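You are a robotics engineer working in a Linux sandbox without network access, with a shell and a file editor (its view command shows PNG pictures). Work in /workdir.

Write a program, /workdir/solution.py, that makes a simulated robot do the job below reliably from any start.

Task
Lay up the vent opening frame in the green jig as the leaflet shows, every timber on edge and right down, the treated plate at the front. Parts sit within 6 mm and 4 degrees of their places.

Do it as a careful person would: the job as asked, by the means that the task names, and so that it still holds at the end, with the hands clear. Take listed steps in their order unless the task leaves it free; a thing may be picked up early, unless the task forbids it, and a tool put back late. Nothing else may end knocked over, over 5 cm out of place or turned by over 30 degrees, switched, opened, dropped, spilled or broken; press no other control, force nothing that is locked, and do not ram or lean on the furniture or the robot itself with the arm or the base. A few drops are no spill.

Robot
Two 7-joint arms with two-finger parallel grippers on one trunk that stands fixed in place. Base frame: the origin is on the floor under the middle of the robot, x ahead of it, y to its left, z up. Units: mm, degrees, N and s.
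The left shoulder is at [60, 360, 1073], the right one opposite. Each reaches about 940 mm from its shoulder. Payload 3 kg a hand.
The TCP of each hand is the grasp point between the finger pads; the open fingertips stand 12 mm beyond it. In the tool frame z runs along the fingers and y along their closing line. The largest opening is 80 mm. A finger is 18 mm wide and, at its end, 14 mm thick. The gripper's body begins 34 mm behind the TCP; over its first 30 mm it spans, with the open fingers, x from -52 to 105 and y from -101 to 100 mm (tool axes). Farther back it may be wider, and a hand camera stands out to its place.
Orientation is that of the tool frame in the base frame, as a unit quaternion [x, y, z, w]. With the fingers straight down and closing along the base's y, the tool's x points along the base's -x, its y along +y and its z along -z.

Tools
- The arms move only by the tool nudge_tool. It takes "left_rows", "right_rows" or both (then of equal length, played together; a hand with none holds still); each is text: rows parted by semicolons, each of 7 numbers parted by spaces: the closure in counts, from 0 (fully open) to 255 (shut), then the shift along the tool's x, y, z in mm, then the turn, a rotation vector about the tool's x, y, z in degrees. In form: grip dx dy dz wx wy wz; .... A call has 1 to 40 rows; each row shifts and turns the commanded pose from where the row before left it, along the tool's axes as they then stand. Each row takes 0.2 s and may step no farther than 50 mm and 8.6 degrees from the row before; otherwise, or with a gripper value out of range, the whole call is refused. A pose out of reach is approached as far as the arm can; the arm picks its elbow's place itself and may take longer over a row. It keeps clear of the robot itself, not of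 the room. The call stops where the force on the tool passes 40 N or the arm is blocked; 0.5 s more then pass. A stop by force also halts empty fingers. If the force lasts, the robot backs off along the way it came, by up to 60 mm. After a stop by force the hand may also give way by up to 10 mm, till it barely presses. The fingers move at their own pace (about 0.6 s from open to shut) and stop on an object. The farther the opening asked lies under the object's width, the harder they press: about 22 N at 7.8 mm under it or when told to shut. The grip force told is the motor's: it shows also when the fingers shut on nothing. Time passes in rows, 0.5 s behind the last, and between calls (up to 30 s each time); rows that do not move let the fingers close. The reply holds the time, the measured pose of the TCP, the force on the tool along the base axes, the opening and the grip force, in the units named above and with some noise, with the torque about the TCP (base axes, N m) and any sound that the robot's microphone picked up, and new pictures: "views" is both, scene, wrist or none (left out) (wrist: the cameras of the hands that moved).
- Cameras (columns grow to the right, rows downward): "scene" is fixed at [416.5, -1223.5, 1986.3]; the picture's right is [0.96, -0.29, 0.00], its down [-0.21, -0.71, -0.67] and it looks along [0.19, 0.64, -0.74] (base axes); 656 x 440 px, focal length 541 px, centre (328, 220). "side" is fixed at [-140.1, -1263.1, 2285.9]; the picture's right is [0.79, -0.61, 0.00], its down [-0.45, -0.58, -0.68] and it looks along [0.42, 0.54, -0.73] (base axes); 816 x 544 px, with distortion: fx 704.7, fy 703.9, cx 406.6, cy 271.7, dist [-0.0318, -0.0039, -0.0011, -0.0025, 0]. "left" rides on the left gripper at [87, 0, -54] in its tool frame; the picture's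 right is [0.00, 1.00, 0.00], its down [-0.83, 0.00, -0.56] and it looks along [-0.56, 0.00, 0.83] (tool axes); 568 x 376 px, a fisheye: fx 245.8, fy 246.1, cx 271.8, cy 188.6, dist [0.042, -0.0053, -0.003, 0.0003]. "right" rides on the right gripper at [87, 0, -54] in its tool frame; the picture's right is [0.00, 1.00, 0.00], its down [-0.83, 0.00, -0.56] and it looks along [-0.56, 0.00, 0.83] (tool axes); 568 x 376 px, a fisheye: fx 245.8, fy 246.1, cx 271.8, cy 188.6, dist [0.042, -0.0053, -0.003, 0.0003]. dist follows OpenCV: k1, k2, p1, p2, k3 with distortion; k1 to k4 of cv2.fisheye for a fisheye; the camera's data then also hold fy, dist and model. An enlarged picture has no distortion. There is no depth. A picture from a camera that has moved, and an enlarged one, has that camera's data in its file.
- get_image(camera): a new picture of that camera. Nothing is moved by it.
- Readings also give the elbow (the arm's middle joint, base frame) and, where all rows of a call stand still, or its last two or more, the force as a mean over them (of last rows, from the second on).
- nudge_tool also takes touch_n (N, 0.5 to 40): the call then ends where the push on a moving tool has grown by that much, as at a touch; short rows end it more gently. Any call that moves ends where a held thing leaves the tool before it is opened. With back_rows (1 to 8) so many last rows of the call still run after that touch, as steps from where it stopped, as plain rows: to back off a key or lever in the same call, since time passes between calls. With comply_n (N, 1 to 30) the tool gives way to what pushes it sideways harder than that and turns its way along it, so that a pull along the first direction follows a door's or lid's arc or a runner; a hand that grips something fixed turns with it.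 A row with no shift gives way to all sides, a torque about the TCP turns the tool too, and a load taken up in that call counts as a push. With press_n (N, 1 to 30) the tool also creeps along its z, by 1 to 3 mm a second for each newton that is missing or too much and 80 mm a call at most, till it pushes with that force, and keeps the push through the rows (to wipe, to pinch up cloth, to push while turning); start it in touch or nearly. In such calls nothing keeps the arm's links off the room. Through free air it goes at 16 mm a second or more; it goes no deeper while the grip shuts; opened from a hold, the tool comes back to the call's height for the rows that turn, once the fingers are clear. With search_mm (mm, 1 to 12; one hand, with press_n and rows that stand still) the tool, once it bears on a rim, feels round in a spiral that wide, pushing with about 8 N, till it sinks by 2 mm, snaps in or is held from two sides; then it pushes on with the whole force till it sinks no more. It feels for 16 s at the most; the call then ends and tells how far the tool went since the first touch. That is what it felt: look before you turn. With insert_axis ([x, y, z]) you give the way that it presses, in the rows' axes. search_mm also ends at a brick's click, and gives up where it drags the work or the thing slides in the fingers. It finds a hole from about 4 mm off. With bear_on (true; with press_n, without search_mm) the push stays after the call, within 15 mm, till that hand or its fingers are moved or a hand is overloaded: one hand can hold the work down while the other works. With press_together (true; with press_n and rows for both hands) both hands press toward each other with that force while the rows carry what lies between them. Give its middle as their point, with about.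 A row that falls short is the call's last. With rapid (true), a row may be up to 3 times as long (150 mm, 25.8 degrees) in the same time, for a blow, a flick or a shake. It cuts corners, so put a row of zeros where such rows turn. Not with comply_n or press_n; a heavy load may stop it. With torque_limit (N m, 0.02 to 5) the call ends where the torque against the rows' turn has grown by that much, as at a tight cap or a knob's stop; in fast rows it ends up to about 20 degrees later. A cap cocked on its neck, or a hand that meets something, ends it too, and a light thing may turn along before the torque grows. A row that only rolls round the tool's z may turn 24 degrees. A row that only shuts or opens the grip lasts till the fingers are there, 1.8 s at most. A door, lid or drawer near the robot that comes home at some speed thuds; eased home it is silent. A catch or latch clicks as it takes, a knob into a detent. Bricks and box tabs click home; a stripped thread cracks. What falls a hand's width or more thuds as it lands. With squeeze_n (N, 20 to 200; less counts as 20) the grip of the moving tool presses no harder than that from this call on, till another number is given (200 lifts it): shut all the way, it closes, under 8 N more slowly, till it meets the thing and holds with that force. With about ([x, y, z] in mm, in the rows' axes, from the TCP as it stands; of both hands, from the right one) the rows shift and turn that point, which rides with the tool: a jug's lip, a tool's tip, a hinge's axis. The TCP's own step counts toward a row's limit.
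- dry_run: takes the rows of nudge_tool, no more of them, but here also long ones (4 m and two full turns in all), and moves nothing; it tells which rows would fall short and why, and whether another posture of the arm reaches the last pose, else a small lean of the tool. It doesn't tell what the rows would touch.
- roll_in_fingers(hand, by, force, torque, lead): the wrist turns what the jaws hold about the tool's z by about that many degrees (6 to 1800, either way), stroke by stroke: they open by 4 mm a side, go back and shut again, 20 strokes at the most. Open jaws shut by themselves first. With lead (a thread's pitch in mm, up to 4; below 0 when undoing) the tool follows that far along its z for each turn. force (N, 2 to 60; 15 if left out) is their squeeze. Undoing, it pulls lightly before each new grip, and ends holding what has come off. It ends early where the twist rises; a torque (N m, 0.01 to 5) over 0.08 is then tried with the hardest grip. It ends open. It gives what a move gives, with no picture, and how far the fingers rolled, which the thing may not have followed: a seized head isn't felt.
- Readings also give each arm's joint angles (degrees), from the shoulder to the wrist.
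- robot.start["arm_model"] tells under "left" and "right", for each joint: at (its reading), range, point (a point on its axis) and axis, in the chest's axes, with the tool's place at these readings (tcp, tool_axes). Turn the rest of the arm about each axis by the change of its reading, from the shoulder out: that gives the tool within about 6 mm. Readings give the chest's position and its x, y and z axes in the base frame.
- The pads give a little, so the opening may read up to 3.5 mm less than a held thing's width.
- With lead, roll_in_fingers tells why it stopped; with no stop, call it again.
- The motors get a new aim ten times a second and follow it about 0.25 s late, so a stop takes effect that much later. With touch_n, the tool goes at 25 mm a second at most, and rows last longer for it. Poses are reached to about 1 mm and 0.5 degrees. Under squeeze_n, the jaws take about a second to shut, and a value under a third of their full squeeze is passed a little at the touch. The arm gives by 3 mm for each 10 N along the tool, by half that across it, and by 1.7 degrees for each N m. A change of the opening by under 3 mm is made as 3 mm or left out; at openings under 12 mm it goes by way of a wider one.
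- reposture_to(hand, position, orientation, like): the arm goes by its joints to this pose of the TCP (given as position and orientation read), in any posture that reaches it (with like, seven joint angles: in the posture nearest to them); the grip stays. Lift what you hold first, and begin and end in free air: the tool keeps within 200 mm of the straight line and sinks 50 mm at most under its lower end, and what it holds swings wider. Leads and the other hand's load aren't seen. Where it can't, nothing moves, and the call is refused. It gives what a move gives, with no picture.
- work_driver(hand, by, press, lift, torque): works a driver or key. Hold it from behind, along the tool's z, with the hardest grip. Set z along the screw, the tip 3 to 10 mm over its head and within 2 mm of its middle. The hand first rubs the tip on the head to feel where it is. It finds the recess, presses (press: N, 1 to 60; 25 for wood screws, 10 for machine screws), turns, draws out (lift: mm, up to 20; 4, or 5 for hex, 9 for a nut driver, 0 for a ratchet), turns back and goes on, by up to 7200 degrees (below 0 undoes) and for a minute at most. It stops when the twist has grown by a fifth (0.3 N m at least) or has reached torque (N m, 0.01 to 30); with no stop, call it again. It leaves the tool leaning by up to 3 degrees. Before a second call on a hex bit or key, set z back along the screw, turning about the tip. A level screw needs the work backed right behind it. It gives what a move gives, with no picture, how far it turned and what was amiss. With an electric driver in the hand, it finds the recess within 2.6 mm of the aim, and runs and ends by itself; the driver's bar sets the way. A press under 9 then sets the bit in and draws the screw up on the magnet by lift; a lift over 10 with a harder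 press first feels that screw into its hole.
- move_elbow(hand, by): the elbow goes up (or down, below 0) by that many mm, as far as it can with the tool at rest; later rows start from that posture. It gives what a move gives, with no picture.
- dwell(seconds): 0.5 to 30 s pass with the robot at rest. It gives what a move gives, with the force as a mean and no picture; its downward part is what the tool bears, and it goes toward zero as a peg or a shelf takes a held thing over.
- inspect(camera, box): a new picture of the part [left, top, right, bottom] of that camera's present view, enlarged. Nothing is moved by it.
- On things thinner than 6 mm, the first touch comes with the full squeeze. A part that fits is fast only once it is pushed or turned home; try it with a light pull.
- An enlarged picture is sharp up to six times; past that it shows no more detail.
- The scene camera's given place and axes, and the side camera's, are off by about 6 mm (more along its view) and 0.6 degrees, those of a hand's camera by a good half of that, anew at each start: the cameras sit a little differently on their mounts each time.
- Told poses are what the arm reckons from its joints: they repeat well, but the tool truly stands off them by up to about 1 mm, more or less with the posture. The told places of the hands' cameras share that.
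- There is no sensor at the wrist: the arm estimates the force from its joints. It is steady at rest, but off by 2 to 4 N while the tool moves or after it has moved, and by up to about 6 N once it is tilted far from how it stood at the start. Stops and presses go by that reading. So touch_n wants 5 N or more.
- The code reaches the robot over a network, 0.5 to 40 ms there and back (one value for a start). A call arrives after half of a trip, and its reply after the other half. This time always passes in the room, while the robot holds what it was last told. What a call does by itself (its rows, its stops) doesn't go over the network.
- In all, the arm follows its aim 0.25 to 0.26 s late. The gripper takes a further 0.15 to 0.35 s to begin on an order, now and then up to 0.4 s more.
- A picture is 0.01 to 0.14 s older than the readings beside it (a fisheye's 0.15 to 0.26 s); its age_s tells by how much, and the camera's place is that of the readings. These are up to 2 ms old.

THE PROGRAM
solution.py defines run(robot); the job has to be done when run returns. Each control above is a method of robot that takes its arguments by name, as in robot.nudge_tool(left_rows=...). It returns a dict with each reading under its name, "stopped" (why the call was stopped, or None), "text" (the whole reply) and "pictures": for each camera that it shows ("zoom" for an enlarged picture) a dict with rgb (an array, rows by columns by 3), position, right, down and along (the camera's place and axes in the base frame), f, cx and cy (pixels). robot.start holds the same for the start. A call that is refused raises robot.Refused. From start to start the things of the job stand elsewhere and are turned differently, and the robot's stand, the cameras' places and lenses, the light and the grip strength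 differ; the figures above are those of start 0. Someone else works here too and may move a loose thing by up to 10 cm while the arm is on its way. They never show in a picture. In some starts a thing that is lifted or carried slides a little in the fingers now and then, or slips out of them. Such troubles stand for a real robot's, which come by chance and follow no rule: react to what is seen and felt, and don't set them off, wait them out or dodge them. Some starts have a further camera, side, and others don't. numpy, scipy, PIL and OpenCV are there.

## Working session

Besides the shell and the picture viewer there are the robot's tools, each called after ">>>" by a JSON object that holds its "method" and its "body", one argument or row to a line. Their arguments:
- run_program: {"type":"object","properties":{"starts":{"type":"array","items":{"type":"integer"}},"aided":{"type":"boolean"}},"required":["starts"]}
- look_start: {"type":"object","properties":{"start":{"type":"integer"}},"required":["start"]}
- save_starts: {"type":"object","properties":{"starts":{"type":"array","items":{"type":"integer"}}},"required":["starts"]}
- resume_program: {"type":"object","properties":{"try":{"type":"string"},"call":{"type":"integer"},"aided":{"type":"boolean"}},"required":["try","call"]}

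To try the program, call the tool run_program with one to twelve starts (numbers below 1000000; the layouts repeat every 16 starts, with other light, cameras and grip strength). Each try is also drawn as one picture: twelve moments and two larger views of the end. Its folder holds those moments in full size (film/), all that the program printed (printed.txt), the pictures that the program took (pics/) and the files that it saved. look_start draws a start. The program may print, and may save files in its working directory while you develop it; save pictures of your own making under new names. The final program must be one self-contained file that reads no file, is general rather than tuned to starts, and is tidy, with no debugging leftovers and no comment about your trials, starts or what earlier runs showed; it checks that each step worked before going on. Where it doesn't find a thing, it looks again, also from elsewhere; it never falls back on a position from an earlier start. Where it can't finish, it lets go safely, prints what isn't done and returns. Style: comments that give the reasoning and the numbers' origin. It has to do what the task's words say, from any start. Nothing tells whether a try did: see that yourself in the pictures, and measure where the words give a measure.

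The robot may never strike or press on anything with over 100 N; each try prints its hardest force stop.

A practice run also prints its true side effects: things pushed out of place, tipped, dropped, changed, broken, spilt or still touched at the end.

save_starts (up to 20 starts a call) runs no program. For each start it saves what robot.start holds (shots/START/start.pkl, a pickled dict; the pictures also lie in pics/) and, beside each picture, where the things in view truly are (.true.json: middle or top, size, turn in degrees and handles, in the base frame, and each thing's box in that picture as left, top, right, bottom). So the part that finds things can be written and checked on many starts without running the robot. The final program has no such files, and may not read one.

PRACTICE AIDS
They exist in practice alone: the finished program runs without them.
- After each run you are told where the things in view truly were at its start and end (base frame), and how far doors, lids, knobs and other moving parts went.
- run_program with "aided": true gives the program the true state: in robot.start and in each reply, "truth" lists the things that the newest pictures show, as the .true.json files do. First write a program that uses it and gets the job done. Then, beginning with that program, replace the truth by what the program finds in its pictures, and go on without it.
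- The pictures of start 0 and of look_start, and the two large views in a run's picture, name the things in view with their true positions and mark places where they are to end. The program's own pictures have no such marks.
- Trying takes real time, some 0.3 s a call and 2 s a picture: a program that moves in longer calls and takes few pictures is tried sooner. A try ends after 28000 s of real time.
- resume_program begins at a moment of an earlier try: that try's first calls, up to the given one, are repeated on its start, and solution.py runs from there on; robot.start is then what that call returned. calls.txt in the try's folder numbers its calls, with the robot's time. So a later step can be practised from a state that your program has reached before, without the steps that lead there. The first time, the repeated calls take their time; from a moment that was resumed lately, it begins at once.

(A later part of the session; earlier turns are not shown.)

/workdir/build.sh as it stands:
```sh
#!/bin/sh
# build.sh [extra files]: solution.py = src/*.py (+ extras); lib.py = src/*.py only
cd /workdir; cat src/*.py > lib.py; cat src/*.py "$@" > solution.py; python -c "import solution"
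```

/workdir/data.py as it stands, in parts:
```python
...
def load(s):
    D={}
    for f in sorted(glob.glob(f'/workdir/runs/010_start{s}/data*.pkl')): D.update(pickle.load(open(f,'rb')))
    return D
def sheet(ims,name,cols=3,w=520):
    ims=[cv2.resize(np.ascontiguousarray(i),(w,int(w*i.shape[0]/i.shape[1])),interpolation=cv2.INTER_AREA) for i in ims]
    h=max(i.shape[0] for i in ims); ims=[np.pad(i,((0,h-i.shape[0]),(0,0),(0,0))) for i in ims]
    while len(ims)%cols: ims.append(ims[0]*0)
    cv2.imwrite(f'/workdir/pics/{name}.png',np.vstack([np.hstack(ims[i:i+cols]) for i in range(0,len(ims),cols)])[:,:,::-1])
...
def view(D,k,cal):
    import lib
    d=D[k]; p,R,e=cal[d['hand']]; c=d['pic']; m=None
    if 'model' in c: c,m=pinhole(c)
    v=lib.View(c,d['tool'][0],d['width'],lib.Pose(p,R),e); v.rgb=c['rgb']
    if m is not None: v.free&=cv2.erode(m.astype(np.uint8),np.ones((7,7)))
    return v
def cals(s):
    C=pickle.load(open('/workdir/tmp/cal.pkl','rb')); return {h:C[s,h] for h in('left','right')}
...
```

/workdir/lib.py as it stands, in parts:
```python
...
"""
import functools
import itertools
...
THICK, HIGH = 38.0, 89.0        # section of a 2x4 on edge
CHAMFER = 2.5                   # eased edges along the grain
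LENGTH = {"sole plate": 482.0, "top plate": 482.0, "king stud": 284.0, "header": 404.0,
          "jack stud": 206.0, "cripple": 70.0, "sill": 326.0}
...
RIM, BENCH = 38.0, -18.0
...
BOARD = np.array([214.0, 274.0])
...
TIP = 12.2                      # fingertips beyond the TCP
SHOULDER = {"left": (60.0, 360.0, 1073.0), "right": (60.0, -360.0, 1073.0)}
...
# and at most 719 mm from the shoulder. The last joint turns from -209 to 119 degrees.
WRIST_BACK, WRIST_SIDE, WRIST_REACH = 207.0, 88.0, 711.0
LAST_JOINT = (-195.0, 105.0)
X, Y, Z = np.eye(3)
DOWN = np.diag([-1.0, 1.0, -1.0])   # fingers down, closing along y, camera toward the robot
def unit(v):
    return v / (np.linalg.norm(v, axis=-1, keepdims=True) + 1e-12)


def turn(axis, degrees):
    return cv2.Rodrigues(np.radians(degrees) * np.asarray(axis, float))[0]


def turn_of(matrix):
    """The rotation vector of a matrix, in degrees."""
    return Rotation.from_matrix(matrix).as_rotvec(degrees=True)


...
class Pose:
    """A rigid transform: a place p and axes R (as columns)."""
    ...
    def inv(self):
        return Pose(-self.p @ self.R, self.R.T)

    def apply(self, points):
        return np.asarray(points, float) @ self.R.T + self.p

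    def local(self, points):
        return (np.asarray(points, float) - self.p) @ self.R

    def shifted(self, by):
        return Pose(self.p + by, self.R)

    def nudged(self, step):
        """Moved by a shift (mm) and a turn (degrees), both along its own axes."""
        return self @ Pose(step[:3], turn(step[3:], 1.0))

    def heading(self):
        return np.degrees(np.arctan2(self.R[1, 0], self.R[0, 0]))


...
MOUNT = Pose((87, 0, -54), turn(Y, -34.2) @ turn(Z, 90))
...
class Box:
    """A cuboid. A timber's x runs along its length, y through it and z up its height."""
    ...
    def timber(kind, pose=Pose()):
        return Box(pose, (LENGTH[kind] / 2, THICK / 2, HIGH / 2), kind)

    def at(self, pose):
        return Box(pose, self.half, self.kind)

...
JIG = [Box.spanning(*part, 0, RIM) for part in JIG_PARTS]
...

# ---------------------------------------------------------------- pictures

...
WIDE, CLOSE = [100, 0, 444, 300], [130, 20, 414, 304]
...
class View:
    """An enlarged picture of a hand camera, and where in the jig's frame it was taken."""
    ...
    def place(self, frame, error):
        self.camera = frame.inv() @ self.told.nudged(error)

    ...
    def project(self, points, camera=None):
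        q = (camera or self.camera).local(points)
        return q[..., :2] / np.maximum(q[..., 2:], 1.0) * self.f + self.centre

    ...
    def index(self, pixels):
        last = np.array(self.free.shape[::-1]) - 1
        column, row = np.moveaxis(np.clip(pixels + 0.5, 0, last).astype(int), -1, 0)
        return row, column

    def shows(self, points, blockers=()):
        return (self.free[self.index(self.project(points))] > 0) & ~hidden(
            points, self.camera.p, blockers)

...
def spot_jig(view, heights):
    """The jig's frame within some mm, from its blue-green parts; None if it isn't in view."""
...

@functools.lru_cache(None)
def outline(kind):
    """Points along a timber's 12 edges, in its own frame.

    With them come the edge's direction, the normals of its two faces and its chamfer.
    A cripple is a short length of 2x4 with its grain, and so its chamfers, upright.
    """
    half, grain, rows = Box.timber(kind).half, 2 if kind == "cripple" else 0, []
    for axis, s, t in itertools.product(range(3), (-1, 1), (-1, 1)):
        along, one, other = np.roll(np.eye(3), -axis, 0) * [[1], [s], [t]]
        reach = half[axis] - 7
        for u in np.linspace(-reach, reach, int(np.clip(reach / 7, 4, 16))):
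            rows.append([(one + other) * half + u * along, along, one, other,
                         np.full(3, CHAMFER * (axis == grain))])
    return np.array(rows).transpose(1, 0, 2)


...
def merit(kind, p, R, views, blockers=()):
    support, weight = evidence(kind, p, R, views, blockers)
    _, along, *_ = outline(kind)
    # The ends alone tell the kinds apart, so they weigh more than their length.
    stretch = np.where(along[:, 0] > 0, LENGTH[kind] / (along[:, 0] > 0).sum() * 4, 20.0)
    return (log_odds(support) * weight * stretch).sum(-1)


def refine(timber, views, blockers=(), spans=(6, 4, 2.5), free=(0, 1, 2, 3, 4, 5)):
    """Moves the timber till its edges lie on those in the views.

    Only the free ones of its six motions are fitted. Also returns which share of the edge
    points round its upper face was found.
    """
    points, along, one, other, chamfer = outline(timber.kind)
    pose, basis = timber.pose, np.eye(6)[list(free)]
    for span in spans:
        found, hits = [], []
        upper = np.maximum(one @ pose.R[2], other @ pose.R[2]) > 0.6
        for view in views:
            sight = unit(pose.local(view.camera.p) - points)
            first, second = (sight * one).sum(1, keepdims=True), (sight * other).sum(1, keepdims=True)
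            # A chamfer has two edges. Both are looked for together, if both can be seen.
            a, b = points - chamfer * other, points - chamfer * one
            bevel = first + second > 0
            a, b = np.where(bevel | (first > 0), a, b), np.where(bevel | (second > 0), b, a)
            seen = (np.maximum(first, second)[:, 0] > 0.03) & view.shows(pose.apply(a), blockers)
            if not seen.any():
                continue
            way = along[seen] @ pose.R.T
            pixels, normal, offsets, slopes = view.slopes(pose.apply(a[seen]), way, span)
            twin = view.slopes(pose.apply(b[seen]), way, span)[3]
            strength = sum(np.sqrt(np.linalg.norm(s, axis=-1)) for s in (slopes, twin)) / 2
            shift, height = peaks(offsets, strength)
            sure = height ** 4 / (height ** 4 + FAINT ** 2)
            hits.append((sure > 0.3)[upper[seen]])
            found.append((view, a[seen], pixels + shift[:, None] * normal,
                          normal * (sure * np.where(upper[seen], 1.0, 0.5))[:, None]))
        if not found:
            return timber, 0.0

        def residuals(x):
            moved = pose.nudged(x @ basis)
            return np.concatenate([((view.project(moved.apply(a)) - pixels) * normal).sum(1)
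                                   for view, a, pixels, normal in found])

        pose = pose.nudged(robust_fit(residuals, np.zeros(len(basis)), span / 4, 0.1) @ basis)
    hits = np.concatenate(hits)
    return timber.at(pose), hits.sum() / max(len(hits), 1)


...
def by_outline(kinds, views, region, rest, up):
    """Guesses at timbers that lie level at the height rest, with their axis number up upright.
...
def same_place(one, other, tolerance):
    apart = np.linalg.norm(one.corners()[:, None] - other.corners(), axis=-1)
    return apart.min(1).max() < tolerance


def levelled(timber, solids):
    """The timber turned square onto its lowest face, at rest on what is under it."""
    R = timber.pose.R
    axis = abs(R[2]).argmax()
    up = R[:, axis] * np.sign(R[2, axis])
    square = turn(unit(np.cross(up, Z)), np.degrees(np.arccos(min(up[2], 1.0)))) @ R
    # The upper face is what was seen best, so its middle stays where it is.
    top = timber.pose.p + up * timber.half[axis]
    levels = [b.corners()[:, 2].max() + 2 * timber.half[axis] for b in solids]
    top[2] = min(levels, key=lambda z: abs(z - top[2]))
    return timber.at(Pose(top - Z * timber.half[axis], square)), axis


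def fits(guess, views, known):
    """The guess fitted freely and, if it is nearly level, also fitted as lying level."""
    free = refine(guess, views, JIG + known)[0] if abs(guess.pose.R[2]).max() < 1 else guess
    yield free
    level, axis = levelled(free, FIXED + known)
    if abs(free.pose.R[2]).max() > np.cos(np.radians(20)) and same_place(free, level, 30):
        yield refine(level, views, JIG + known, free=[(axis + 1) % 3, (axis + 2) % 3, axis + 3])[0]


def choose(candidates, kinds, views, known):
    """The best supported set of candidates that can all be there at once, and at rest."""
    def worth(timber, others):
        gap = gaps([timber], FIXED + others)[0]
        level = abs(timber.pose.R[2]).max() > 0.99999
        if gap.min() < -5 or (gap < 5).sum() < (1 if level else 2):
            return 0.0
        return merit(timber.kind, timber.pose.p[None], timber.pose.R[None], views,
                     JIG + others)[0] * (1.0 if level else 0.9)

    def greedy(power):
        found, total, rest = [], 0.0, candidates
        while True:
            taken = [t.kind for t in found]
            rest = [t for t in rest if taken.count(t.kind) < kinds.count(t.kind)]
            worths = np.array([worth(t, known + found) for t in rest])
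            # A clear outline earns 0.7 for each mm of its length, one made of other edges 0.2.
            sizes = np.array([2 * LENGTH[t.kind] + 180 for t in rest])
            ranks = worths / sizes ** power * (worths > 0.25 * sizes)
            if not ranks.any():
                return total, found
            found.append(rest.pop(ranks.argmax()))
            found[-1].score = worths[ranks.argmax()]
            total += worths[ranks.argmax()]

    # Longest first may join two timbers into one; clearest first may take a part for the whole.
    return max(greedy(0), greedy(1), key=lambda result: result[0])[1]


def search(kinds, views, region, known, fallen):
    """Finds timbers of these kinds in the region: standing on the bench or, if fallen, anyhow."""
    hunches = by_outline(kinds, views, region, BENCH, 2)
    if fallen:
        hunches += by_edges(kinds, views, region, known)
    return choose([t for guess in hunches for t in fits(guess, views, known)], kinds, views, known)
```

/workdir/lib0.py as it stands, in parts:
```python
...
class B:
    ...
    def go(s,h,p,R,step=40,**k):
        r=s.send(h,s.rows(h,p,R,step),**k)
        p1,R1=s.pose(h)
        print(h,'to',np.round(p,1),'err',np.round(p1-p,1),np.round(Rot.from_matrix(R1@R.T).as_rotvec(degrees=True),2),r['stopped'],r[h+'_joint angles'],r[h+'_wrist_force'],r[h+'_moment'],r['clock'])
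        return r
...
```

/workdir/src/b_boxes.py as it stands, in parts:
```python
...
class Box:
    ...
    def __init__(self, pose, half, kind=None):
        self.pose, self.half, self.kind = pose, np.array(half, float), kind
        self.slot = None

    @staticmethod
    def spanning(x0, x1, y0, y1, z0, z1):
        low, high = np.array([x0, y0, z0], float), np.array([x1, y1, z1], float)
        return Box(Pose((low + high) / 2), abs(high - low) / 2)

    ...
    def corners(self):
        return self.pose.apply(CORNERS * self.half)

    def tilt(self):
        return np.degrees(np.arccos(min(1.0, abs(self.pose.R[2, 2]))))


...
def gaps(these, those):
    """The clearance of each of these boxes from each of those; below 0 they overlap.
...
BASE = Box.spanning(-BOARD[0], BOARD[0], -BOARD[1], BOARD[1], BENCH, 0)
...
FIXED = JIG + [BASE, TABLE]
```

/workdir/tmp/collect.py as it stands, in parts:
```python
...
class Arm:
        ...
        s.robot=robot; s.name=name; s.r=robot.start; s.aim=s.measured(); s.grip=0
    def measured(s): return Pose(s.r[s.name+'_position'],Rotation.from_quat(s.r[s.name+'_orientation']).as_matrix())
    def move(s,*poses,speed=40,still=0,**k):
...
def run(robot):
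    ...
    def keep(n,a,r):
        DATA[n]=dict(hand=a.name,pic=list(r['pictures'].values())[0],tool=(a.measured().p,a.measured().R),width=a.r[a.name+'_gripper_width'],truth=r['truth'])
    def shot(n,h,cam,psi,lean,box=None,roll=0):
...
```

View /workdir/pics/a.png

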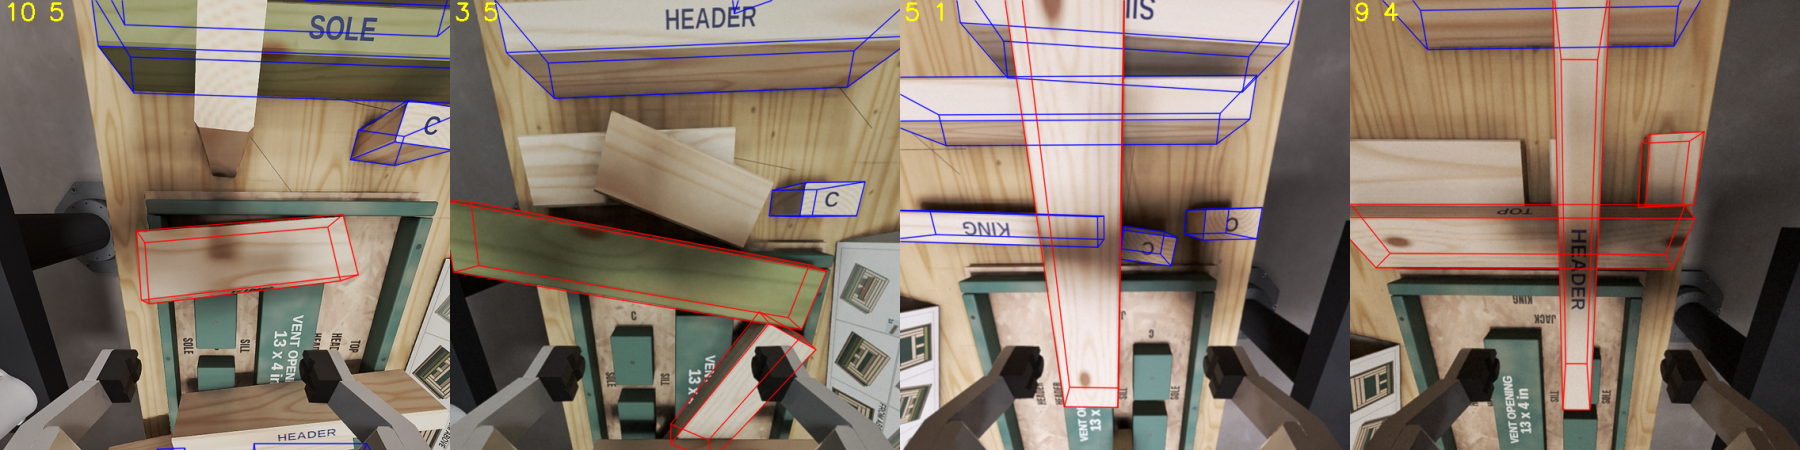

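```bash
cd /workdir; python - <<'E'
s=open('src/d_timbers.py').read()
s=s.replace('''def outline(kind):
    """Points along a timber's 12 edges, in its own frame.
''','''def outline(kind, most=16):
    """Points along a timber's 12 edges, in its own frame; at most so many on each.
''').replace("np.clip(reach / 7, 4, 16)","np.clip(reach / 7 * most / 16, most / 4, most)")
s=s.replace("free=(0, 1, 2, 3, 4, 5)):","free=(0, 1, 2, 3, 4, 5), most=16):").replace("chamfer = outline(timber.kind)\n    pose","chamfer = outline(timber.kind, most)\n    pose")
s=s.replace('''        if gap.min() < -5 or (gap < 5).sum() < (1 if level else 2):
            return 0.0
        return merit(timber.kind, timber.pose.p[None], timber.pose.R[None], views,
                     JIG + others)[0] * (1.0 if level else 0.9)
''','''        if gap.min() < -5:
            return 0.0
        borne = (gap < 5).sum() >= (1 if level else 2)
        return merit(timber.kind, timber.pose.p[None], timber.pose.R[None], views,
                     JIG + others)[0] * (1.0 if level else 0.9) * (1.0 if borne else 0.6)
''')
s+='''
def greenness(timber, views):
    """The log ratio of green to red on the timber's upper face."""
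    axis = abs(timber.pose.R[2]).argmax()
    points = np.outer(np.linspace(-0.8, 0.8, 15) * timber.half[0], X)
    points[:, axis] = timber.half[axis] * np.sign(timber.pose.R[2, axis])
    points = timber.pose.apply(points)
    colours = np.concatenate([v.colours(v.project(points))[v.shows(points)] for v in views])
    return np.median(colours[:, 1] - colours[:, 0]) if len(colours) else 0.0


def in_fingers(held, view):
    """Where a held timber sits now, from a view in the tool's frame; None if it isn't seen.

    The pads fix its side faces, so it can only have slid down or swung between them.
    """
    points, along, one, other, chamfer = outline(held.kind, 64)
    top = (np.maximum(one[:, 2], other[:, 2]) > 0) & (abs(points[:, 0]) < 150)
    edges = np.concatenate([(points - chamfer * one)[top], (points - chamfer * other)[top]])
    along = np.tile(along[top], (2, 1))
    down = -held.pose.R[:, 2]
    shifts = (np.outer(np.arange(-8, 22, 0.5), down)[:, None]
              + np.outer(np.arange(-1, 1.1, 0.4), Y)).reshape(-1, 1, 3)
    best, pose = 0.0, None
    for swing in np.arange(-12, 12.1, 0.3):
        swung = Pose(R=turn(Y, swing)) @ held.pose
        support, seen = view.support(swung.apply(edges) + shifts, along @ swung.R.T)
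        scores = (support * seen).sum(1) / (seen.sum(1) + 10) * (1 - abs(swing) / 100)
        if scores.max() > best:
            best, pose = scores.max(), swung.shifted(shifts[scores.argmax(), 0])
    if pose is None:
        return None, 0, 0
    free = (0, 1, 2, 4, 5) if held.kind == "cripple" else (1, 2, 4, 5)
    fitted, share = refine(held.at(pose), [view], spans=(5, 3), free=free, most=64)
    return fitted, best, share

'''
open('src/d_timbers.py','w').write(s)
E
./build.sh; cat > t_hand.py <<'E'
from lib import *; from data import *; import time,sys
np.set_printoptions(suppress=True,linewidth=200,precision=1)
ims=[];G=[]
for s in (0,1,3,5,6,9,10,13):
    D=load(s); cal=cals(s)
    for k,n in enumerate(['treated sole plate','top plate','king stud','cripple block','header piece','jack stud']):
        if f'shut{k}' not in D: continue
        out=f'{s} {KIND[n][:3]}'
        d=D[f'shut{k}']; tool=Pose(*d['tool']); x=min([x for x in d['truth'] if x['name']==n],key=lambda x:np.linalg.norm(x['centre']-tool.p))
        fr=Pose(*cal[d['hand']][:2]); c=np.array(x['centre'])-J0; c[2]=26.5
        if x['tilt']>2: continue
        V=[view(D,f'{a}{k}',cal) for a in('end','hover')]
        b,sh=refine(Box.timber(KIND[n],Pose(c,turn(Z,x['yaw']))),V,free=(0,1,5))
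        out+=f' pre{(b.pose.p-c)[:2]} {sh:.2f} g{greenness(b,V):.2f}'
        h=(fr.inv()@tool).inv()@b.pose; held=b.at(Pose(h.p*[1,0,1],DOWN))
        for a in('shut','held'):
            if f'{a}{k}' not in D: continue
            d=D[f'{a}{k}']; tool=Pose(*d['tool']); v=View(d['pic'],tool.p,d['width'],tool,cal[d['hand']][2]); v.rgb=d['pic']['rgb']
            t=time.time(); f,best,sh=in_fingers(held,v)
            x=min([x for x in d['truth'] if x['name']==n],key=lambda x:np.linalg.norm(x['centre']-tool.p))
            out+=f' | {f.pose.p-held.pose.p} {turn_of(DOWN.T@f.pose.R)[1:]} {best:.2f} {sh:.2f}'
            if a=='held': out+=f" true{(fr.inv()@tool).local(np.array(x['centre'])-J0+[0,0,.5])-held.pose.p}"
        print(out)
E
python t_hand.py
```

```text
0 sol pre[-0.1 -0.5] 1.00 g0.02 | [ 0.2 -0.5  1. ] [0.3 0.2] 0.48 0.00 | [-0.  -0.5  1.2] [-0.1 -0.1] 0.44 0.00 true[ 0.7  0.3 -1.1]
0 top pre[-1.3 -0.7] 1.00 g-0.05 | [0.  0.1 0.7] [-0.3 -0.1] 0.44 0.00 | [0.  0.1 0.6] [-0.5 -0. ] 0.40 0.00 true[-1.3 -0.1 -0.7]
0 cri pre[-1.1 -0. ] 0.94 g-0.14 | [-1.2 -0.   0.7] [-0.4 -0.1] 0.61 0.00 | [-0.3  0.4  1.7] [1. 1.] 0.44 1.00 true[-0.9 -0.4 -0.4]
0 hea pre[-0.6 -0.6] 0.96 g-0.09 | [0.  0.1 0.7] [-0.4  0.2] 0.53 0.00 | [-0.8  0.4  0.1] [-0.8  0.4] 0.49 0.00 true[-1.2  0.1 -0.7]
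0 jac pre[-0.3  0.9] 1.00 g-0.10 | [-0.  -0.5  1.3] [-0.1 -0.3] 0.43 0.00 | [ 7.7 -0.5  2.4] [15.1  0.3] 0.23 0.00 true[11.6  2.5  0.1]
1 sol pre[-1.  -0.3] 1.00 g-0.01 | [ 0.4 -0.5  0.9] [-0.2 -0. ] 0.43 0.00 | [-0.  -0.5  1.1] [-0.1 -0.1] 0.40 0.00 true[ 0.1  0.6 -1. ]
1 top pre[-0.6  0.2] 0.98 g-0.05 | [-0.2  0.3  0.8] [ 0.5 -0.4] 0.47 0.00 | [-0.4  0.3  1.2] [ 0.3 -0.1] 0.46 0.00 true[-0.4 -0.4 -0.7]
1 hea pre[-0.9 -0.1] 0.94 g-0.09 | [-0.2  0.5  0.9] [-0.3  0.3] 0.48 0.00 | [-0.4  0.2  1.4] [-0.2  0.1] 0.44 0.00 true[-0.8  0.1 -0.4]
1 jac pre[-1.5 -0.4] 1.00 g-0.13 | [-0.4 -0.7  0.4] [-0.4 -0.2] 0.45 0.00 | [ 0.2 -0.7  2.6] [ 0.1 -0.2] 0.49 0.00 true[0.5 3.3 1.6]
3 sol pre[-1.8 -0.6] 0.98 g0.04 | [-0.2 -0.1  1. ] [ 0.2 -0.1] 0.46 0.00 | [ 0.4 -0.2  0.9] [-0.1 -0.2] 0.42 0.00 true[-0.9  0.7 -0.1]
3 top pre[-1.7 -1. ] 1.00 g-0.06 | [0.  0.4 0.9] [-0.1  0.3] 0.49 0.00 | [-0.4 -0.4 -1.2] [-0.1  0. ] 0.36 0.00 true[-0.  -1.  -0.1]
3 hea pre[-2.3 -0.3] 0.98 g-0.09 | [-0.8  0.4  0.9] [-0.2  0.2] 0.48 0.00 | [-0.   0.5  1.5] [0.2 0.3] 0.51 0.00 true[-0.5  0.9 -0.4]
3 jac pre[-1.4  0.8] 1.00 g-0.06 | [-0.2 -0.1  0.7] [ 0.1 -0.2] 0.42 0.00 | [ 0.6 -0.4  0.1] [1.2 0.3] 0.38 0.00 true[-0.7  0.9 -0.6]
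5 sol pre[ 0.2 -0.2] 1.00 g0.01 | [0.9 0.2 0. ] [ 1.7 -0.1] 0.41 0.00 | [ 0.   0.6 -1.5] [0.1 0.1] 0.40 0.00 true[ 1.1  0.5 -0.9]
5 top pre[-1.7 -0.5] 1.00 g-0.05 | [0.  0.4 0.4] [-0.2  0.4] 0.49 0.00 | [-0.2 -0.3 -0.7] [-1.6 -0.3] 0.38 0.00 true[ 0.  -1.4 -0.2]
5 cri pre[-1.4  0.7] 1.00 g-0.14 | [-0.8  0.4 -0.4] [-0.3 -0.7] 0.56 1.00 | [-0.4  0.  -0.4] [ 0.4 -0.4] 0.41 1.00 true[-0.4 -0.5 -0.2]
5 jac pre[-0.3  0. ] 1.00 g-0.07 | [-0.2 -0.2  0.6] [-0.3 -0. ] 0.43 0.00
6 sol pre[-0.9  0.2] 1.00 g-0.02 | [0.2 0.1 0.9] [ 0.2 -0.2] 0.44 0.00 | [0.  0.  1.1] [-0.2 -0. ] 0.45 0.00 true[-0.1  0.6 -0.3]
6 top pre[ 0.2 -0.1] 1.00 g-0.08 | [ 0.2  1.2 -2.4] [0.2 0.2] 0.49 0.00 | [ 0.   0.6 -0. ] [-0.4 -0.1] 0.43 0.00 true[ 0.2 -2.3  0.8]
6 cri pre[ 1.  -1.2] 0.88 g-0.16 | [ 0.3  0.1 -0.1] [ 0.2 -0. ] 0.59 0.44 | [ 0.7  0.2 -0.2] [ 0.5 -0.2] 0.64 1.00 true[ 1.  -0.3 -1.1]
6 hea pre[ 0.1 -0.6] 1.00 g-0.11 | [-0.7  0.7 -1. ] [-1.2 -0.3] 0.45 0.00
6 jac pre[-1.2 -0.1] 1.00 g-0.12 | [-0.6 -0.1  0.5] [-0.2  0.1] 0.47 0.00 | [ 0.  -0.   2.1] [1.7 0.1] 0.40 0.00 true[0.  1.6 0.7]
9 sol pre[-0.  -0.1] 1.00 g-0.00 | [-0.7  0.8 -0.2] [-0.7 -0.1] 0.44 0.00 | [0.4 0.3 1.3] [ 0.1 -0.2] 0.43 0.00 true[-0.6  0.1 -0.1]
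9 top pre[-0.4 -2. ] 0.95 g-0.08 | [-0.6  0.5 -0.9] [-1.7 -0.2] 0.45 0.00 | [ 0. -0.  1.] [-0.1 -0.1] 0.49 0.00 true[-0.6  0.4 -0.6]
9 hea pre[ 1.  -0.6] 0.96 g-0.11 | [-0.2 -0.   0.7] [0.1 0.3] 0.47 0.00 | [-0.   0.6 -2. ] [-0.   0.3] 0.40 0.00 true[-0.2 -0.8 -0. ]
9 jac pre[0.6 0.6] 0.97 g-0.10 | [-0.   0.8 -3.2] [-0.3  0. ] 0.43 0.00 | [ 0.4  0.3 -0.2] [0.4 0.4] 0.40 0.00 true[ 0.4  0.7 -0.6]
10 sol pre[-1.3  0.1] 1.00 g0.00 | [-0.7  0.7 -1.6] [-0.1  0.1] 0.50 0.00
10 top pre[-0.6  0.7] 1.00 g-0.05 | [0.4 0.3 0.5] [0.7 0.1] 0.50 0.00 | [0.9 0.3 0.5] [0.3 0.2] 0.36 0.00 true[-0.4  0.5 -0.7]
10 kin pre[-0.9 -0.5] 1.00 g-0.05 | [-1.1 -0.2  0.6] [ 0.2 -0.4] 0.41 0.00 | [ 1.  -1.  -1.3] [ 0.3 -0.4] 0.38 0.00 true[-0.9  0.2 -0.2]
10 cri pre[-0.1  0.7] 1.00 g-0.13 | [-0.1  0.5 -0.1] [0.1 0.3] 0.68 1.00 | [-0.   0.2 -0. ] [0.4 0.3] 0.56 1.00 true[ 0.  -0.7  0. ]
10 hea pre[-0.5  0.3] 0.94 g-0.07 | [-0.   0.3  0.8] [0.5 0.3] 0.51 0.00 | [-0.2  0.3  0.9] [0.  0.4] 0.45 0.00 true[-0.8  0.7 -1. ]
10 jac pre[-1.   0.1] 1.00 g-0.07 | [ 0.  -0.4  0.8] [-0.  -0.1] 0.42 0.00 | [ 0.2 -0.2  0.9] [0.1 0.2] 0.46 0.00 true[ 0.7  0.8 -0.8]
13 sol pre[-0.6  0. ] 1.00 g0.02 | [-0.7  0.7 -1.9] [-0.4 -0.2] 0.46 0.00 | [-0.4 -0.3  0.9] [ 0.  -0.4] 0.41 0.00 true[-0.4  1.3 -1.3]
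13 top pre[-0.5 -0.3] 1.00 g-0.01 | [ 0.  -0.3  0.5] [-0.   0.1] 0.53 0.00 | [-0.4 -0.7  4.9] [-0.6 -0.1] 0.46 0.00 true[ 0.8 -2.2  4.7]
13 kin pre[-0.8 -0.2] 0.61 g-0.02 | [0.  1.4 1.3] [0.4 0.3] 0.06 0.00 | [-8.  -0.7  5.8] [-13.    0.2] 0.24 0.00 true[-16.7   0.8  -3.9]
13 hea pre[-0.7 -0.2] 1.00 g-0.03 | [-0.  -0.3  0.7] [ 0.2 -0.2] 0.52 0.00 | [ 0.  -0.4  1.3] [0.8 0.1] 0.51 0.00 true[ 0.4 -2.8 -0.3]
13 jac pre[-1.5 -0.2] 1.00 g-0.06 | [-0.9 -0.5 -0. ] [-0.7  0.4] 0.38 0.00 | [-0.2 -0.3  0.9] [-0.3  0.4] 0.38 0.00 true[-1.4  0.1  0.1]
```

```bash
cd /workdir; python - <<'E'
from lib import *; from data import *
ims=[]
for s,k,n,a in((5,0,'sole plate','shut'),(5,1,'top plate','held'),(9,1,'top plate','shut'),(9,5,'jack stud','shut')):
    D=load(s); cal=cals(s); d=D[f'{a}{k}']; tool=Pose(*d['tool']); v=View(d['pic'],tool.p,d['width'],tool,cal[d['hand']][2])
    held=Box.timber(n,Pose([0,0,41.5],DOWN)); f,_,_=in_fingers(held,v)
    im=((v.log-v.log.min())/(np.percentile(v.log,99)-v.log.min())*255).clip(0,255).astype(np.uint8).copy()
    points, along, one, other, chamfer = outline(n, 64); top=np.maximum(one[:,2],other[:,2])>0
    for P,c in((points-chamfer*one,(255,0,0)),(points-chamfer*other,(0,255,255))):
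        for q in v.project(f.pose.apply(P[top])): cv2.circle(im,(int(np.clip(q[0],-9,999)),int(np.clip(q[1],-9,999))),1,c,-1)
    ims.append(im)
sheet(ims,'a',4,480)
E
```

```text
(no output)
```

View /workdir/pics/a.png

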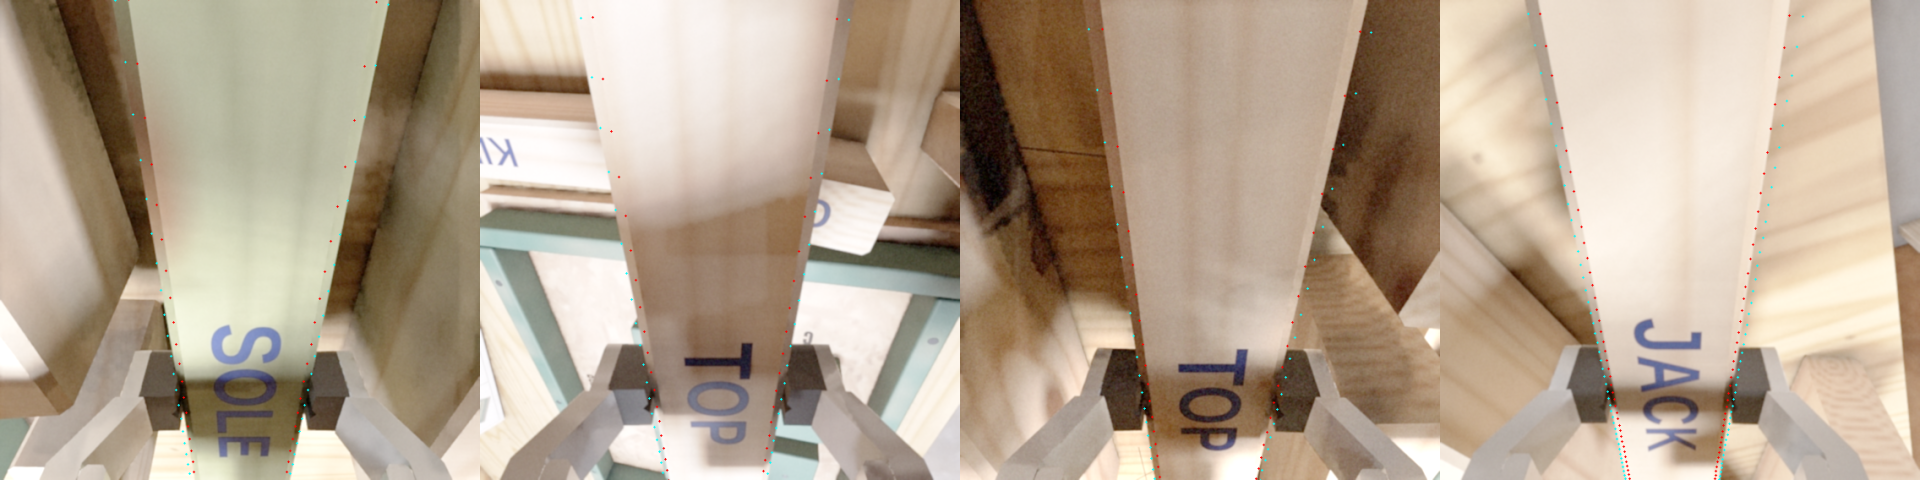

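```bash
cd /workdir; python - <<'E'
s=open('src/d_timbers.py').read()
i=s.index('def in_fingers(')
s=s[:i]+'''def in_fingers(held, view):
    """Where a held timber sits now, from a view in the tool's frame; None if it isn't seen.

    The pads fix its side faces, so it can only have slid down or swung between them. Both
    show in the width and taper of its top face, which is some 50 mm from the camera.
    """
    points, along, one, other, chamfer = outline(held.kind, 64)
    top = (np.maximum(one[:, 2], other[:, 2]) > 0) & (abs(points[:, 0]) < 150)
    upward = one[:, 2:] > 0
    outer = (points - chamfer * np.where(upward, one, other))[top]
    inner = (points - chamfer * np.where(upward, other, one))[top]
    down = -held.pose.R[:, 2]

    def best(slides, swings, skews):
        # A little sideways play takes up what is left of the camera's mounting error.
        shifts = (np.outer(slides, down)[:, None] + np.outer(np.arange(-0.9, 1, 0.3), Y)).reshape(-1, 1, 3)
        found = []
        for swing, skew in itertools.product(swings, skews):
            swung = Pose(R=turn(Y, swing) @ turn(down, skew)) @ held.pose
            way = along[top] @ swung.R.T
            outline_seen, seen = view.support(swung.apply(outer) + shifts, way)
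            chamfer_seen, _ = view.support(swung.apply(inner) + shifts, way)
            scores = ((2 * outline_seen + chamfer_seen) * seen).sum(1) / (3 * seen.sum(1) + 30)
            k = scores.argmax()
            found.append((scores[k] * (1 - abs(swing) / 60), shifts[k, 0] @ down, swing))
        return max(found)

    _, slide, swing = best(np.arange(-8, 24, 0.5), np.arange(-15, 15.1, 0.5), [0])
    score, slide, swing = best(slide + np.arange(-4, 4.1, 0.25), swing + np.arange(-2, 2.1, 0.2),
                               np.arange(-0.6, 0.7, 0.2))
    return held.at((Pose(R=turn(Y, swing)) @ held.pose).shifted(slide * down)), score

'''
s=s.replace('''    """The log ratio of green to red on the timber's upper face."""''','''    """How much green stands out on the timber's upper face, whatever the light's warmth."""''').replace("np.median(colours[:, 1] - colours[:, 0])","np.median(colours @ (-0.5, 1, -0.5))")
open('src/d_timbers.py','w').write(s)
E
./build.sh; cat > t_hand.py <<'E'
import lib
from lib import *; from data import *; import time,sys
np.set_printoptions(suppress=True,linewidth=200,precision=1)
lib.CHAMFER=float(sys.argv[1]); O=[]; G=[]
for s in (0,1,3,5,6,9,10,13):
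    D=load(s); cal=cals(s)
    for k,n in enumerate(['treated sole plate','top plate','king stud','cripple block','header piece','jack stud']):
        if f'shut{k}' not in D: continue
        d=D[f'shut{k}']; tool=Pose(*d['tool']); x=min([x for x in d['truth'] if x['name']==n],key=lambda x:np.linalg.norm(x['centre']-tool.p))
        fr=Pose(*cal[d['hand']][:2]); c=np.array(x['centre'])-J0; c[2]=26.5
        if x['tilt']>2: continue
        V=[view(D,f'{a}{k}',cal) for a in('end','hover')]
        b,sh=refine(Box.timber(KIND[n],Pose(c,turn(Z,x['yaw']))),V,free=(0,1,5)); G.append((k==0,greenness(b,V)))
        h=(fr.inv()@tool).inv()@b.pose; held=b.at(Pose(h.p*[1,0,1],DOWN))
        for a in('shut','held'):
            if f'{a}{k}' not in D: continue
            d=D[f'{a}{k}']; tool=Pose(*d['tool']); v=View(d['pic'],tool.p,d['width'],tool,cal[d['hand']][2])
            f,best=in_fingers(held,v); r=((f.pose.p-held.pose.p)[2],turn_of(f.pose.R@DOWN.T)[1],best); O.append(r)
            if abs(r[0])>1.6 or abs(r[1])>.9 or best<.33: print(s,n,a,np.array(r)*[1,1,10])
O=np.array(O); print(sys.argv[1],'median',np.median(O,0).round(2)*[1,1,10],'green',min(g for i,g in G if i),max(g for i,g in G if not i))
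E
OMP_NUM_THREADS=1 python t_hand.py 2.5 > tmp/o1 & OMP_NUM_THREADS=1 python t_hand.py 3.0 > tmp/o2; wait; cat tmp/o1 tmp/o2
```

```text
0 jack stud shut [1.7 0.2 4.5]
0 jack stud held [ 1.  15.2  4.4]
1 treated sole plate shut [2.  0.5 4.1]
1 treated sole plate held [2.  0.3 3.8]
1 header piece held [ 3.  -0.8  3.9]
1 jack stud held [3.5 0.5 5. ]
3 treated sole plate held [2.3 0.9 4. ]
3 top plate held [ 0.5 -0.5  3.3]
5 treated sole plate shut [1.5 1.  4.1]
5 treated sole plate held [2.  0.4 3.8]
6 jack stud held [1.7 1.2 4. ]
9 treated sole plate held [1.8 0.3 4.3]
13 top plate held [ 5.3 -0.4  4.5]
13 king stud shut [3.3 1.8 0.5]
13 king stud held [ 1.9 -2.9  2.3]
2.5 median [1.  0.  4.4] green 0.12332463264465332 0.035119056701660156
0 jack stud held [ 0.5 15.4  4.3]
1 jack stud held [2.  0.  5.2]
5 treated sole plate shut [1.  1.  4.2]
6 jack stud held [1.2 1.3 4. ]
13 top plate held [5.  0.  4.5]
13 king stud shut [0.5 0.  0.5]
13 king stud held [ 7.5 -9.8  2.2]
3.0 median [0.2 0.  4.5] green 0.12322115898132324 0.03508031368255615
```

```bash
cd /workdir; python - <<'E'
s=open('src/a_base.py').read()
s=s.replace("CHAMFER = 2.5 ","CHAMFER = 3.0 ")
s=s.replace('''    def heading(self):''','''    def turned(self, axis, degrees, about):
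        R = turn(axis, degrees)
        return Pose(about + R @ (self.p - about), R @ self.R)

    def heading(self):''')
open('src/a_base.py','w').write(s)
s=open('src/b_boxes.py').read()
s=s.replace("        self.slot = None\n","")
s=s.replace('''    def tilt(self):''','''    def heights(self):
        z = self.corners()[:, 2]
        return z.min(), z.max()

    def level(self):
        """Whether one of its faces lies level, within half a degree."""
        return abs(self.pose.R[2]).max() > np.cos(np.radians(0.5))

    def tilt(self):''')
s+='''# The leaflet leans back from just behind the jig; nothing may enter this slab around it.
LEAFLET = Box(Pose((228, 100, BENCH), turn(Y, 30)) @ Pose((40, 0, 170)), (40, 300, 170))

'''
open('src/b_boxes.py','w').write(s)
s=open('src/d_timbers.py').read()
s=s.replace('''    Only the free ones of its six motions are fitted. Also returns which share of the edge
    points round its upper face was found.
''','''    Only the free ones of its six motions are fitted. Also returns the clarity (0 to 1) of
    the faintest of the four edges round its upper face; three of them must be in view.
''')
s=s.replace('''        found, hits = [], []
''','''        found, hits, looks = [], np.zeros(len(points)), np.zeros(len(points))
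''').replace('''            hits.append((sure > 0.3)[upper[seen]])
''','''            hits[seen] += sure
            looks[seen] += 1
''').replace('''    hits = np.concatenate(hits)
    return timber.at(pose), hits.sum() / max(len(hits), 1)
''','''    axis = abs(pose.R[2]).argmax()
    face = (one + other)[:, axis] * pose.R[2, axis] > 0
    edges = [face & ((one + other) @ way > 0) for i in range(3) if i != axis
             for way in (np.eye(3)[i], -np.eye(3)[i])]
    clarities = [hits[edge].sum() / looks[edge].sum() for edge in edges if looks[edge].sum() > 1]
    return timber.at(pose), min(clarities) if len(clarities) > 2 else 0.0
''')
s=s.replace('''        level = abs(timber.pose.R[2]).max() > 0.99999
        if gap.min() < -5:
''','''        level = timber.level()
        if gap.min() < -5 or treated[timber] != (timber.kind == "sole plate"):
''').replace('''    """The best supported set of candidates that can all be there at once, and at rest."""
''','''    """The best supported set of candidates that can all be there at once, and at rest."""
    # Treated wood has a greenness of 0.12 and more, plain wood of 0.04 at the most.
    treated = {timber: greenness(timber, views) > 0.08 for timber in candidates}

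''')
s=s.replace("if abs(guess.pose.R[2]).max() < 1 else guess","if not guess.level() else guess")
s=s.replace('''def search(kinds, views, region, known, fallen):''','''def search(kinds, views, region, known, fallen, hunches=()):''').replace("hunches = by_outline(kinds, views, region, BENCH, 2)","hunches = [*hunches, *by_outline(kinds, views, region, BENCH, 2)]")
s=s.replace('''    levels = [b.corners()[:, 2].max() + 2 * timber.half[axis] for b in solids]''','''    levels = [b.heights()[1] + 2 * timber.half[axis] for b in solids]''')
s=s.replace('''    """Where a held timber sits now, from a view in the tool's frame; None if it isn't seen.''','''    """Where a held timber sits now, from a view in the tool's frame, and how well that fits.''')
open('src/d_timbers.py','w').write(s)
E
cat > src/e_arm.py <<'E'

# ---------------------------------------------------------------- the arms

class Mishap(Exception):
    """Things aren't as they were thought to be around this place: look there again."""

    def __init__(self, why, place):
        super().__init__(why)
        self.place = np.array(place, float)


class Stuck(Exception):
    """There is no way to go on."""


def hand_boxes(tool, opening):
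    """The hand at this pose: two fingertips, their thicker shanks, the body and the wrist."""
    parts = [(-9.5, 9.5, side * opening / 2, side * (opening / 2 + 15), -10, TIP) for side in (-1, 1)]
    parts += [(-11, 11, side * opening / 2, side * (opening / 2 + 26), -34, -10) for side in (-1, 1)]
    parts += [(-52, 105, -101, 101, -64, -34), (-60, 120, -105, 105, -150, -64),
              (-110, 110, -110, 110, -270, -150)]
    return [box.at(tool @ box.pose) for box in (Box.spanning(*part) for part in parts)]


class Arm:
    """One arm. Its poses are in the jig's frame, as this arm's own camera has found it."""

    def __init__(self, robot, name):
        self.robot, self.name = robot, name
        self.side = 1 if name == "left" else -1
        self.frame, self.error = Pose(), np.zeros(6)
        self.read(robot.start)
        self.aim = self.told    # the commanded pose, which the rows move on from
        self.opening = 80.0
        self.held = None        # the timber in the fingers, in the tool's frame

    def read(self, reply):
        axes = Rotation.from_quat(reply[self.name + "_orientation"]).as_matrix()
        self.told = Pose(reply[self.name + "_position"], axes)
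        self.width = reply[self.name + "_gripper_width"]
        self.force = np.array(reply[self.name + "_wrist_force"])

    @property
    def pose(self):
        return self.frame.inv() @ self.told

    @property
    def shoulder(self):
        return self.frame.local(SHOULDER[self.name])

    def twist(self, R):
        """The hand's turn about the vertical, counted the way in which the wrist has room."""
        M = R @ DOWN
        angle = np.degrees(np.arctan2(M[1, 0] - M[0, 1], M[0, 0] + M[1, 1]))
        return (135 - self.side * angle) % 360 - 135

    def reaches(self, pose):
        way = pose.p - WRIST_BACK * pose.R[:, 2] - self.shoulder
        x, y, z = way @ pose.R
        last = -self.side * np.degrees(np.arctan2(way[1], way[0])) - self.twist(pose.R)
        return (WRIST_NEAR < np.hypot(z, np.hypot(x, y) - WRIST_SIDE) < WRIST_REACH
                and LAST_JOINT[0] < last < LAST_JOINT[1])

    def between(self, one, other, part):
        """The pose part of the way from one to the other, never through the wrist's dead end."""
        swing = self.side * (self.twist(one.R) - self.twist(other.R))
        rest = turn_of(one.R.T @ turn(Z, -swing) @ other.R)
        return Pose(one.p + part * (other.p - one.p), turn(Z, part * swing) @ one.R @ turn(rest, part))

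    def rows(self, poses, step, spin):
        """Rows through the poses, of step mm and spin degrees at most, easing in and out."""
        path = [self.aim] + [self.frame @ pose for pose in poses]
        marks = np.cumsum([0] + [
            max(np.linalg.norm(b.p - a.p) / step, 1e-3,
                2 * np.linalg.norm(turn_of(a.R.T @ self.between(a, b, 0.5).R)) / spin)
            for a, b in zip(path, path[1:])])
        count = int(np.ceil(marks[-1])) + 2 * (marks[-1] > 0.3)
        speeds = np.minimum(np.minimum(np.arange(count), np.arange(count)[::-1]) + 1, 3)
        rows, last = [], path[0]
        for mark in np.cumsum(speeds) / speeds.sum() * marks[-1]:
            k = min(np.searchsorted(marks, mark), len(poses))
            pose = self.between(path[k - 1], path[k], (mark - marks[k - 1]) / (marks[k] - marks[k - 1]))
            change, last = last.inv() @ pose, pose
            rows.append([*change.p, *turn_of(change.R)])
        return rows

    def words(self, rows):
        closure = round(255 * (1 - self.opening / 80))
        text = "; ".join(f"{closure} " + " ".join(f"{v:.4f}" for v in row) for row in rows)
        return {self.name + "_rows": text}

    def play(self, rows, **options):
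        """Runs the rows and tells whether they were stopped."""
        for i in range(0, len(rows), 40):
            reply = self.robot.nudge_tool(**self.words(rows[i:i + 40]), **options)
            self.read(reply)
            for row in rows[i:i + 40]:
                self.aim = self.aim.nudged(row)
            off = self.aim.inv() @ self.told
            twisted = np.linalg.norm(turn_of(off.R))
            # After a stop, or short of its reach, the robot aims at about where the tool is.
            if reply["stopped"] or np.linalg.norm(off.p) > 8 or twisted > 4:
                self.aim = Pose(self.told.p, self.told.R if twisted > 1 else self.aim.R)
            if self.held and (self.width < 2 * self.held_half - 6 or "left the tool" in (reply["stopped"] or "")):
                place, self.held = (self.pose @ self.held.pose).p, None
                raise Mishap("a timber slipped from the fingers", place)
            if reply["stopped"]:
                return True
        return False

    def move(self, *poses, step=40.0, spin=7.5):
        """Goes through free air."""
        if self.play(self.rows(poses, step, spin)):
            raise Mishap("the arm met something", self.pose.p)
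        # A pose is met within 0.5 mm, so what stays over several moves is a slip of the aim.
        off = self.aim.inv() @ self.told
        self.aim = self.aim.nudged([*(0.5 * off.p), *(0.25 * turn_of(off.R))])

    def feel(self, *poses, force, step=5.0, spin=2.0):
        """Goes slowly and tells whether a push of this force has stopped it."""
        return self.play(self.rows(poses, step, spin), touch_n=force)

    def grip(self, opening):
        """Sets the fingers, and waits out their 0.75 s of delay and 0.6 s of travel."""
        if opening != self.opening:
            self.opening = opening
            self.play([np.zeros(6)] * 6)

    def travel(self, pose, height):
        """Takes the empty hand to the pose, with the TCP at least at this height on the way."""
        here = self.pose
        if np.linalg.norm((here.p - pose.p)[:2]) > 15 or abs(turn_of(here.R.T @ pose.R)).max() > 5:
            if here.p[2] < height:
                self.move(Pose([*here.p[:2], height], here.R))
            if pose.p[2] < height:
                self.move(Pose([*pose.p[:2], height], pose.R))
        self.move(pose)

    def picture(self, box=WIDE, frame=None):
        # Pictures are up to 0.26 s old, so the arm must have stood for that long.
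        self.play([np.zeros(6)] * 2)
        reply = self.robot.inspect(camera=self.name, box=box)
        return View(reply["pictures"]["zoom"], self.told.p, self.width,
                    frame or self.frame, self.error)

    def look(self, eye, points, height):
        """A view of the points from the eye, or from as near to it as the arm reaches."""
        options, here = [], self.twist(self.pose.R)
        inward = unit((self.shoulder - eye) * (1, 1, 0))
        for pull, twist, lean in itertools.product(range(0, 400, 20), range(-30, 181, 30), (0, 15, 30)):
            R = turn(Z, -self.side * twist) @ DOWN @ turn(Y, lean)
            pose = Pose(eye + pull * inward - R @ MOUNT.p, R)
            if self.reaches(pose):
                u, v, w = (pose @ MOUNT).local(points).T
                # The wide picture, less its lower part, where the fingers are.
                shown = (abs(u) < 0.97 * w) & (v > -1.25 * w) & (v < 0.35 * w)
                options.append((pull - 300 * shown.mean() + 0.2 * (abs(twist - here) + lean), pose))
        if not options:
            raise Stuck(f"the {self.name} hand can't look at {np.round(eye)}")
        self.travel(min(options, key=lambda option: option[0])[1], height)
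        return self.picture()

    def take(self, timber):
        """Shuts the fingers on the timber. They centre it and square it up."""
        seat = self.pose.inv() @ timber.pose
        across = abs(seat.R[1]).argmax()
        self.grip(0.0)
        if abs(self.width - 2 * timber.half[across]) > 5:
            raise Mishap("the fingers didn't find the timber's sides", timber.pose.p)
        normal = seat.R[:, across] * np.sign(seat.R[1, across])
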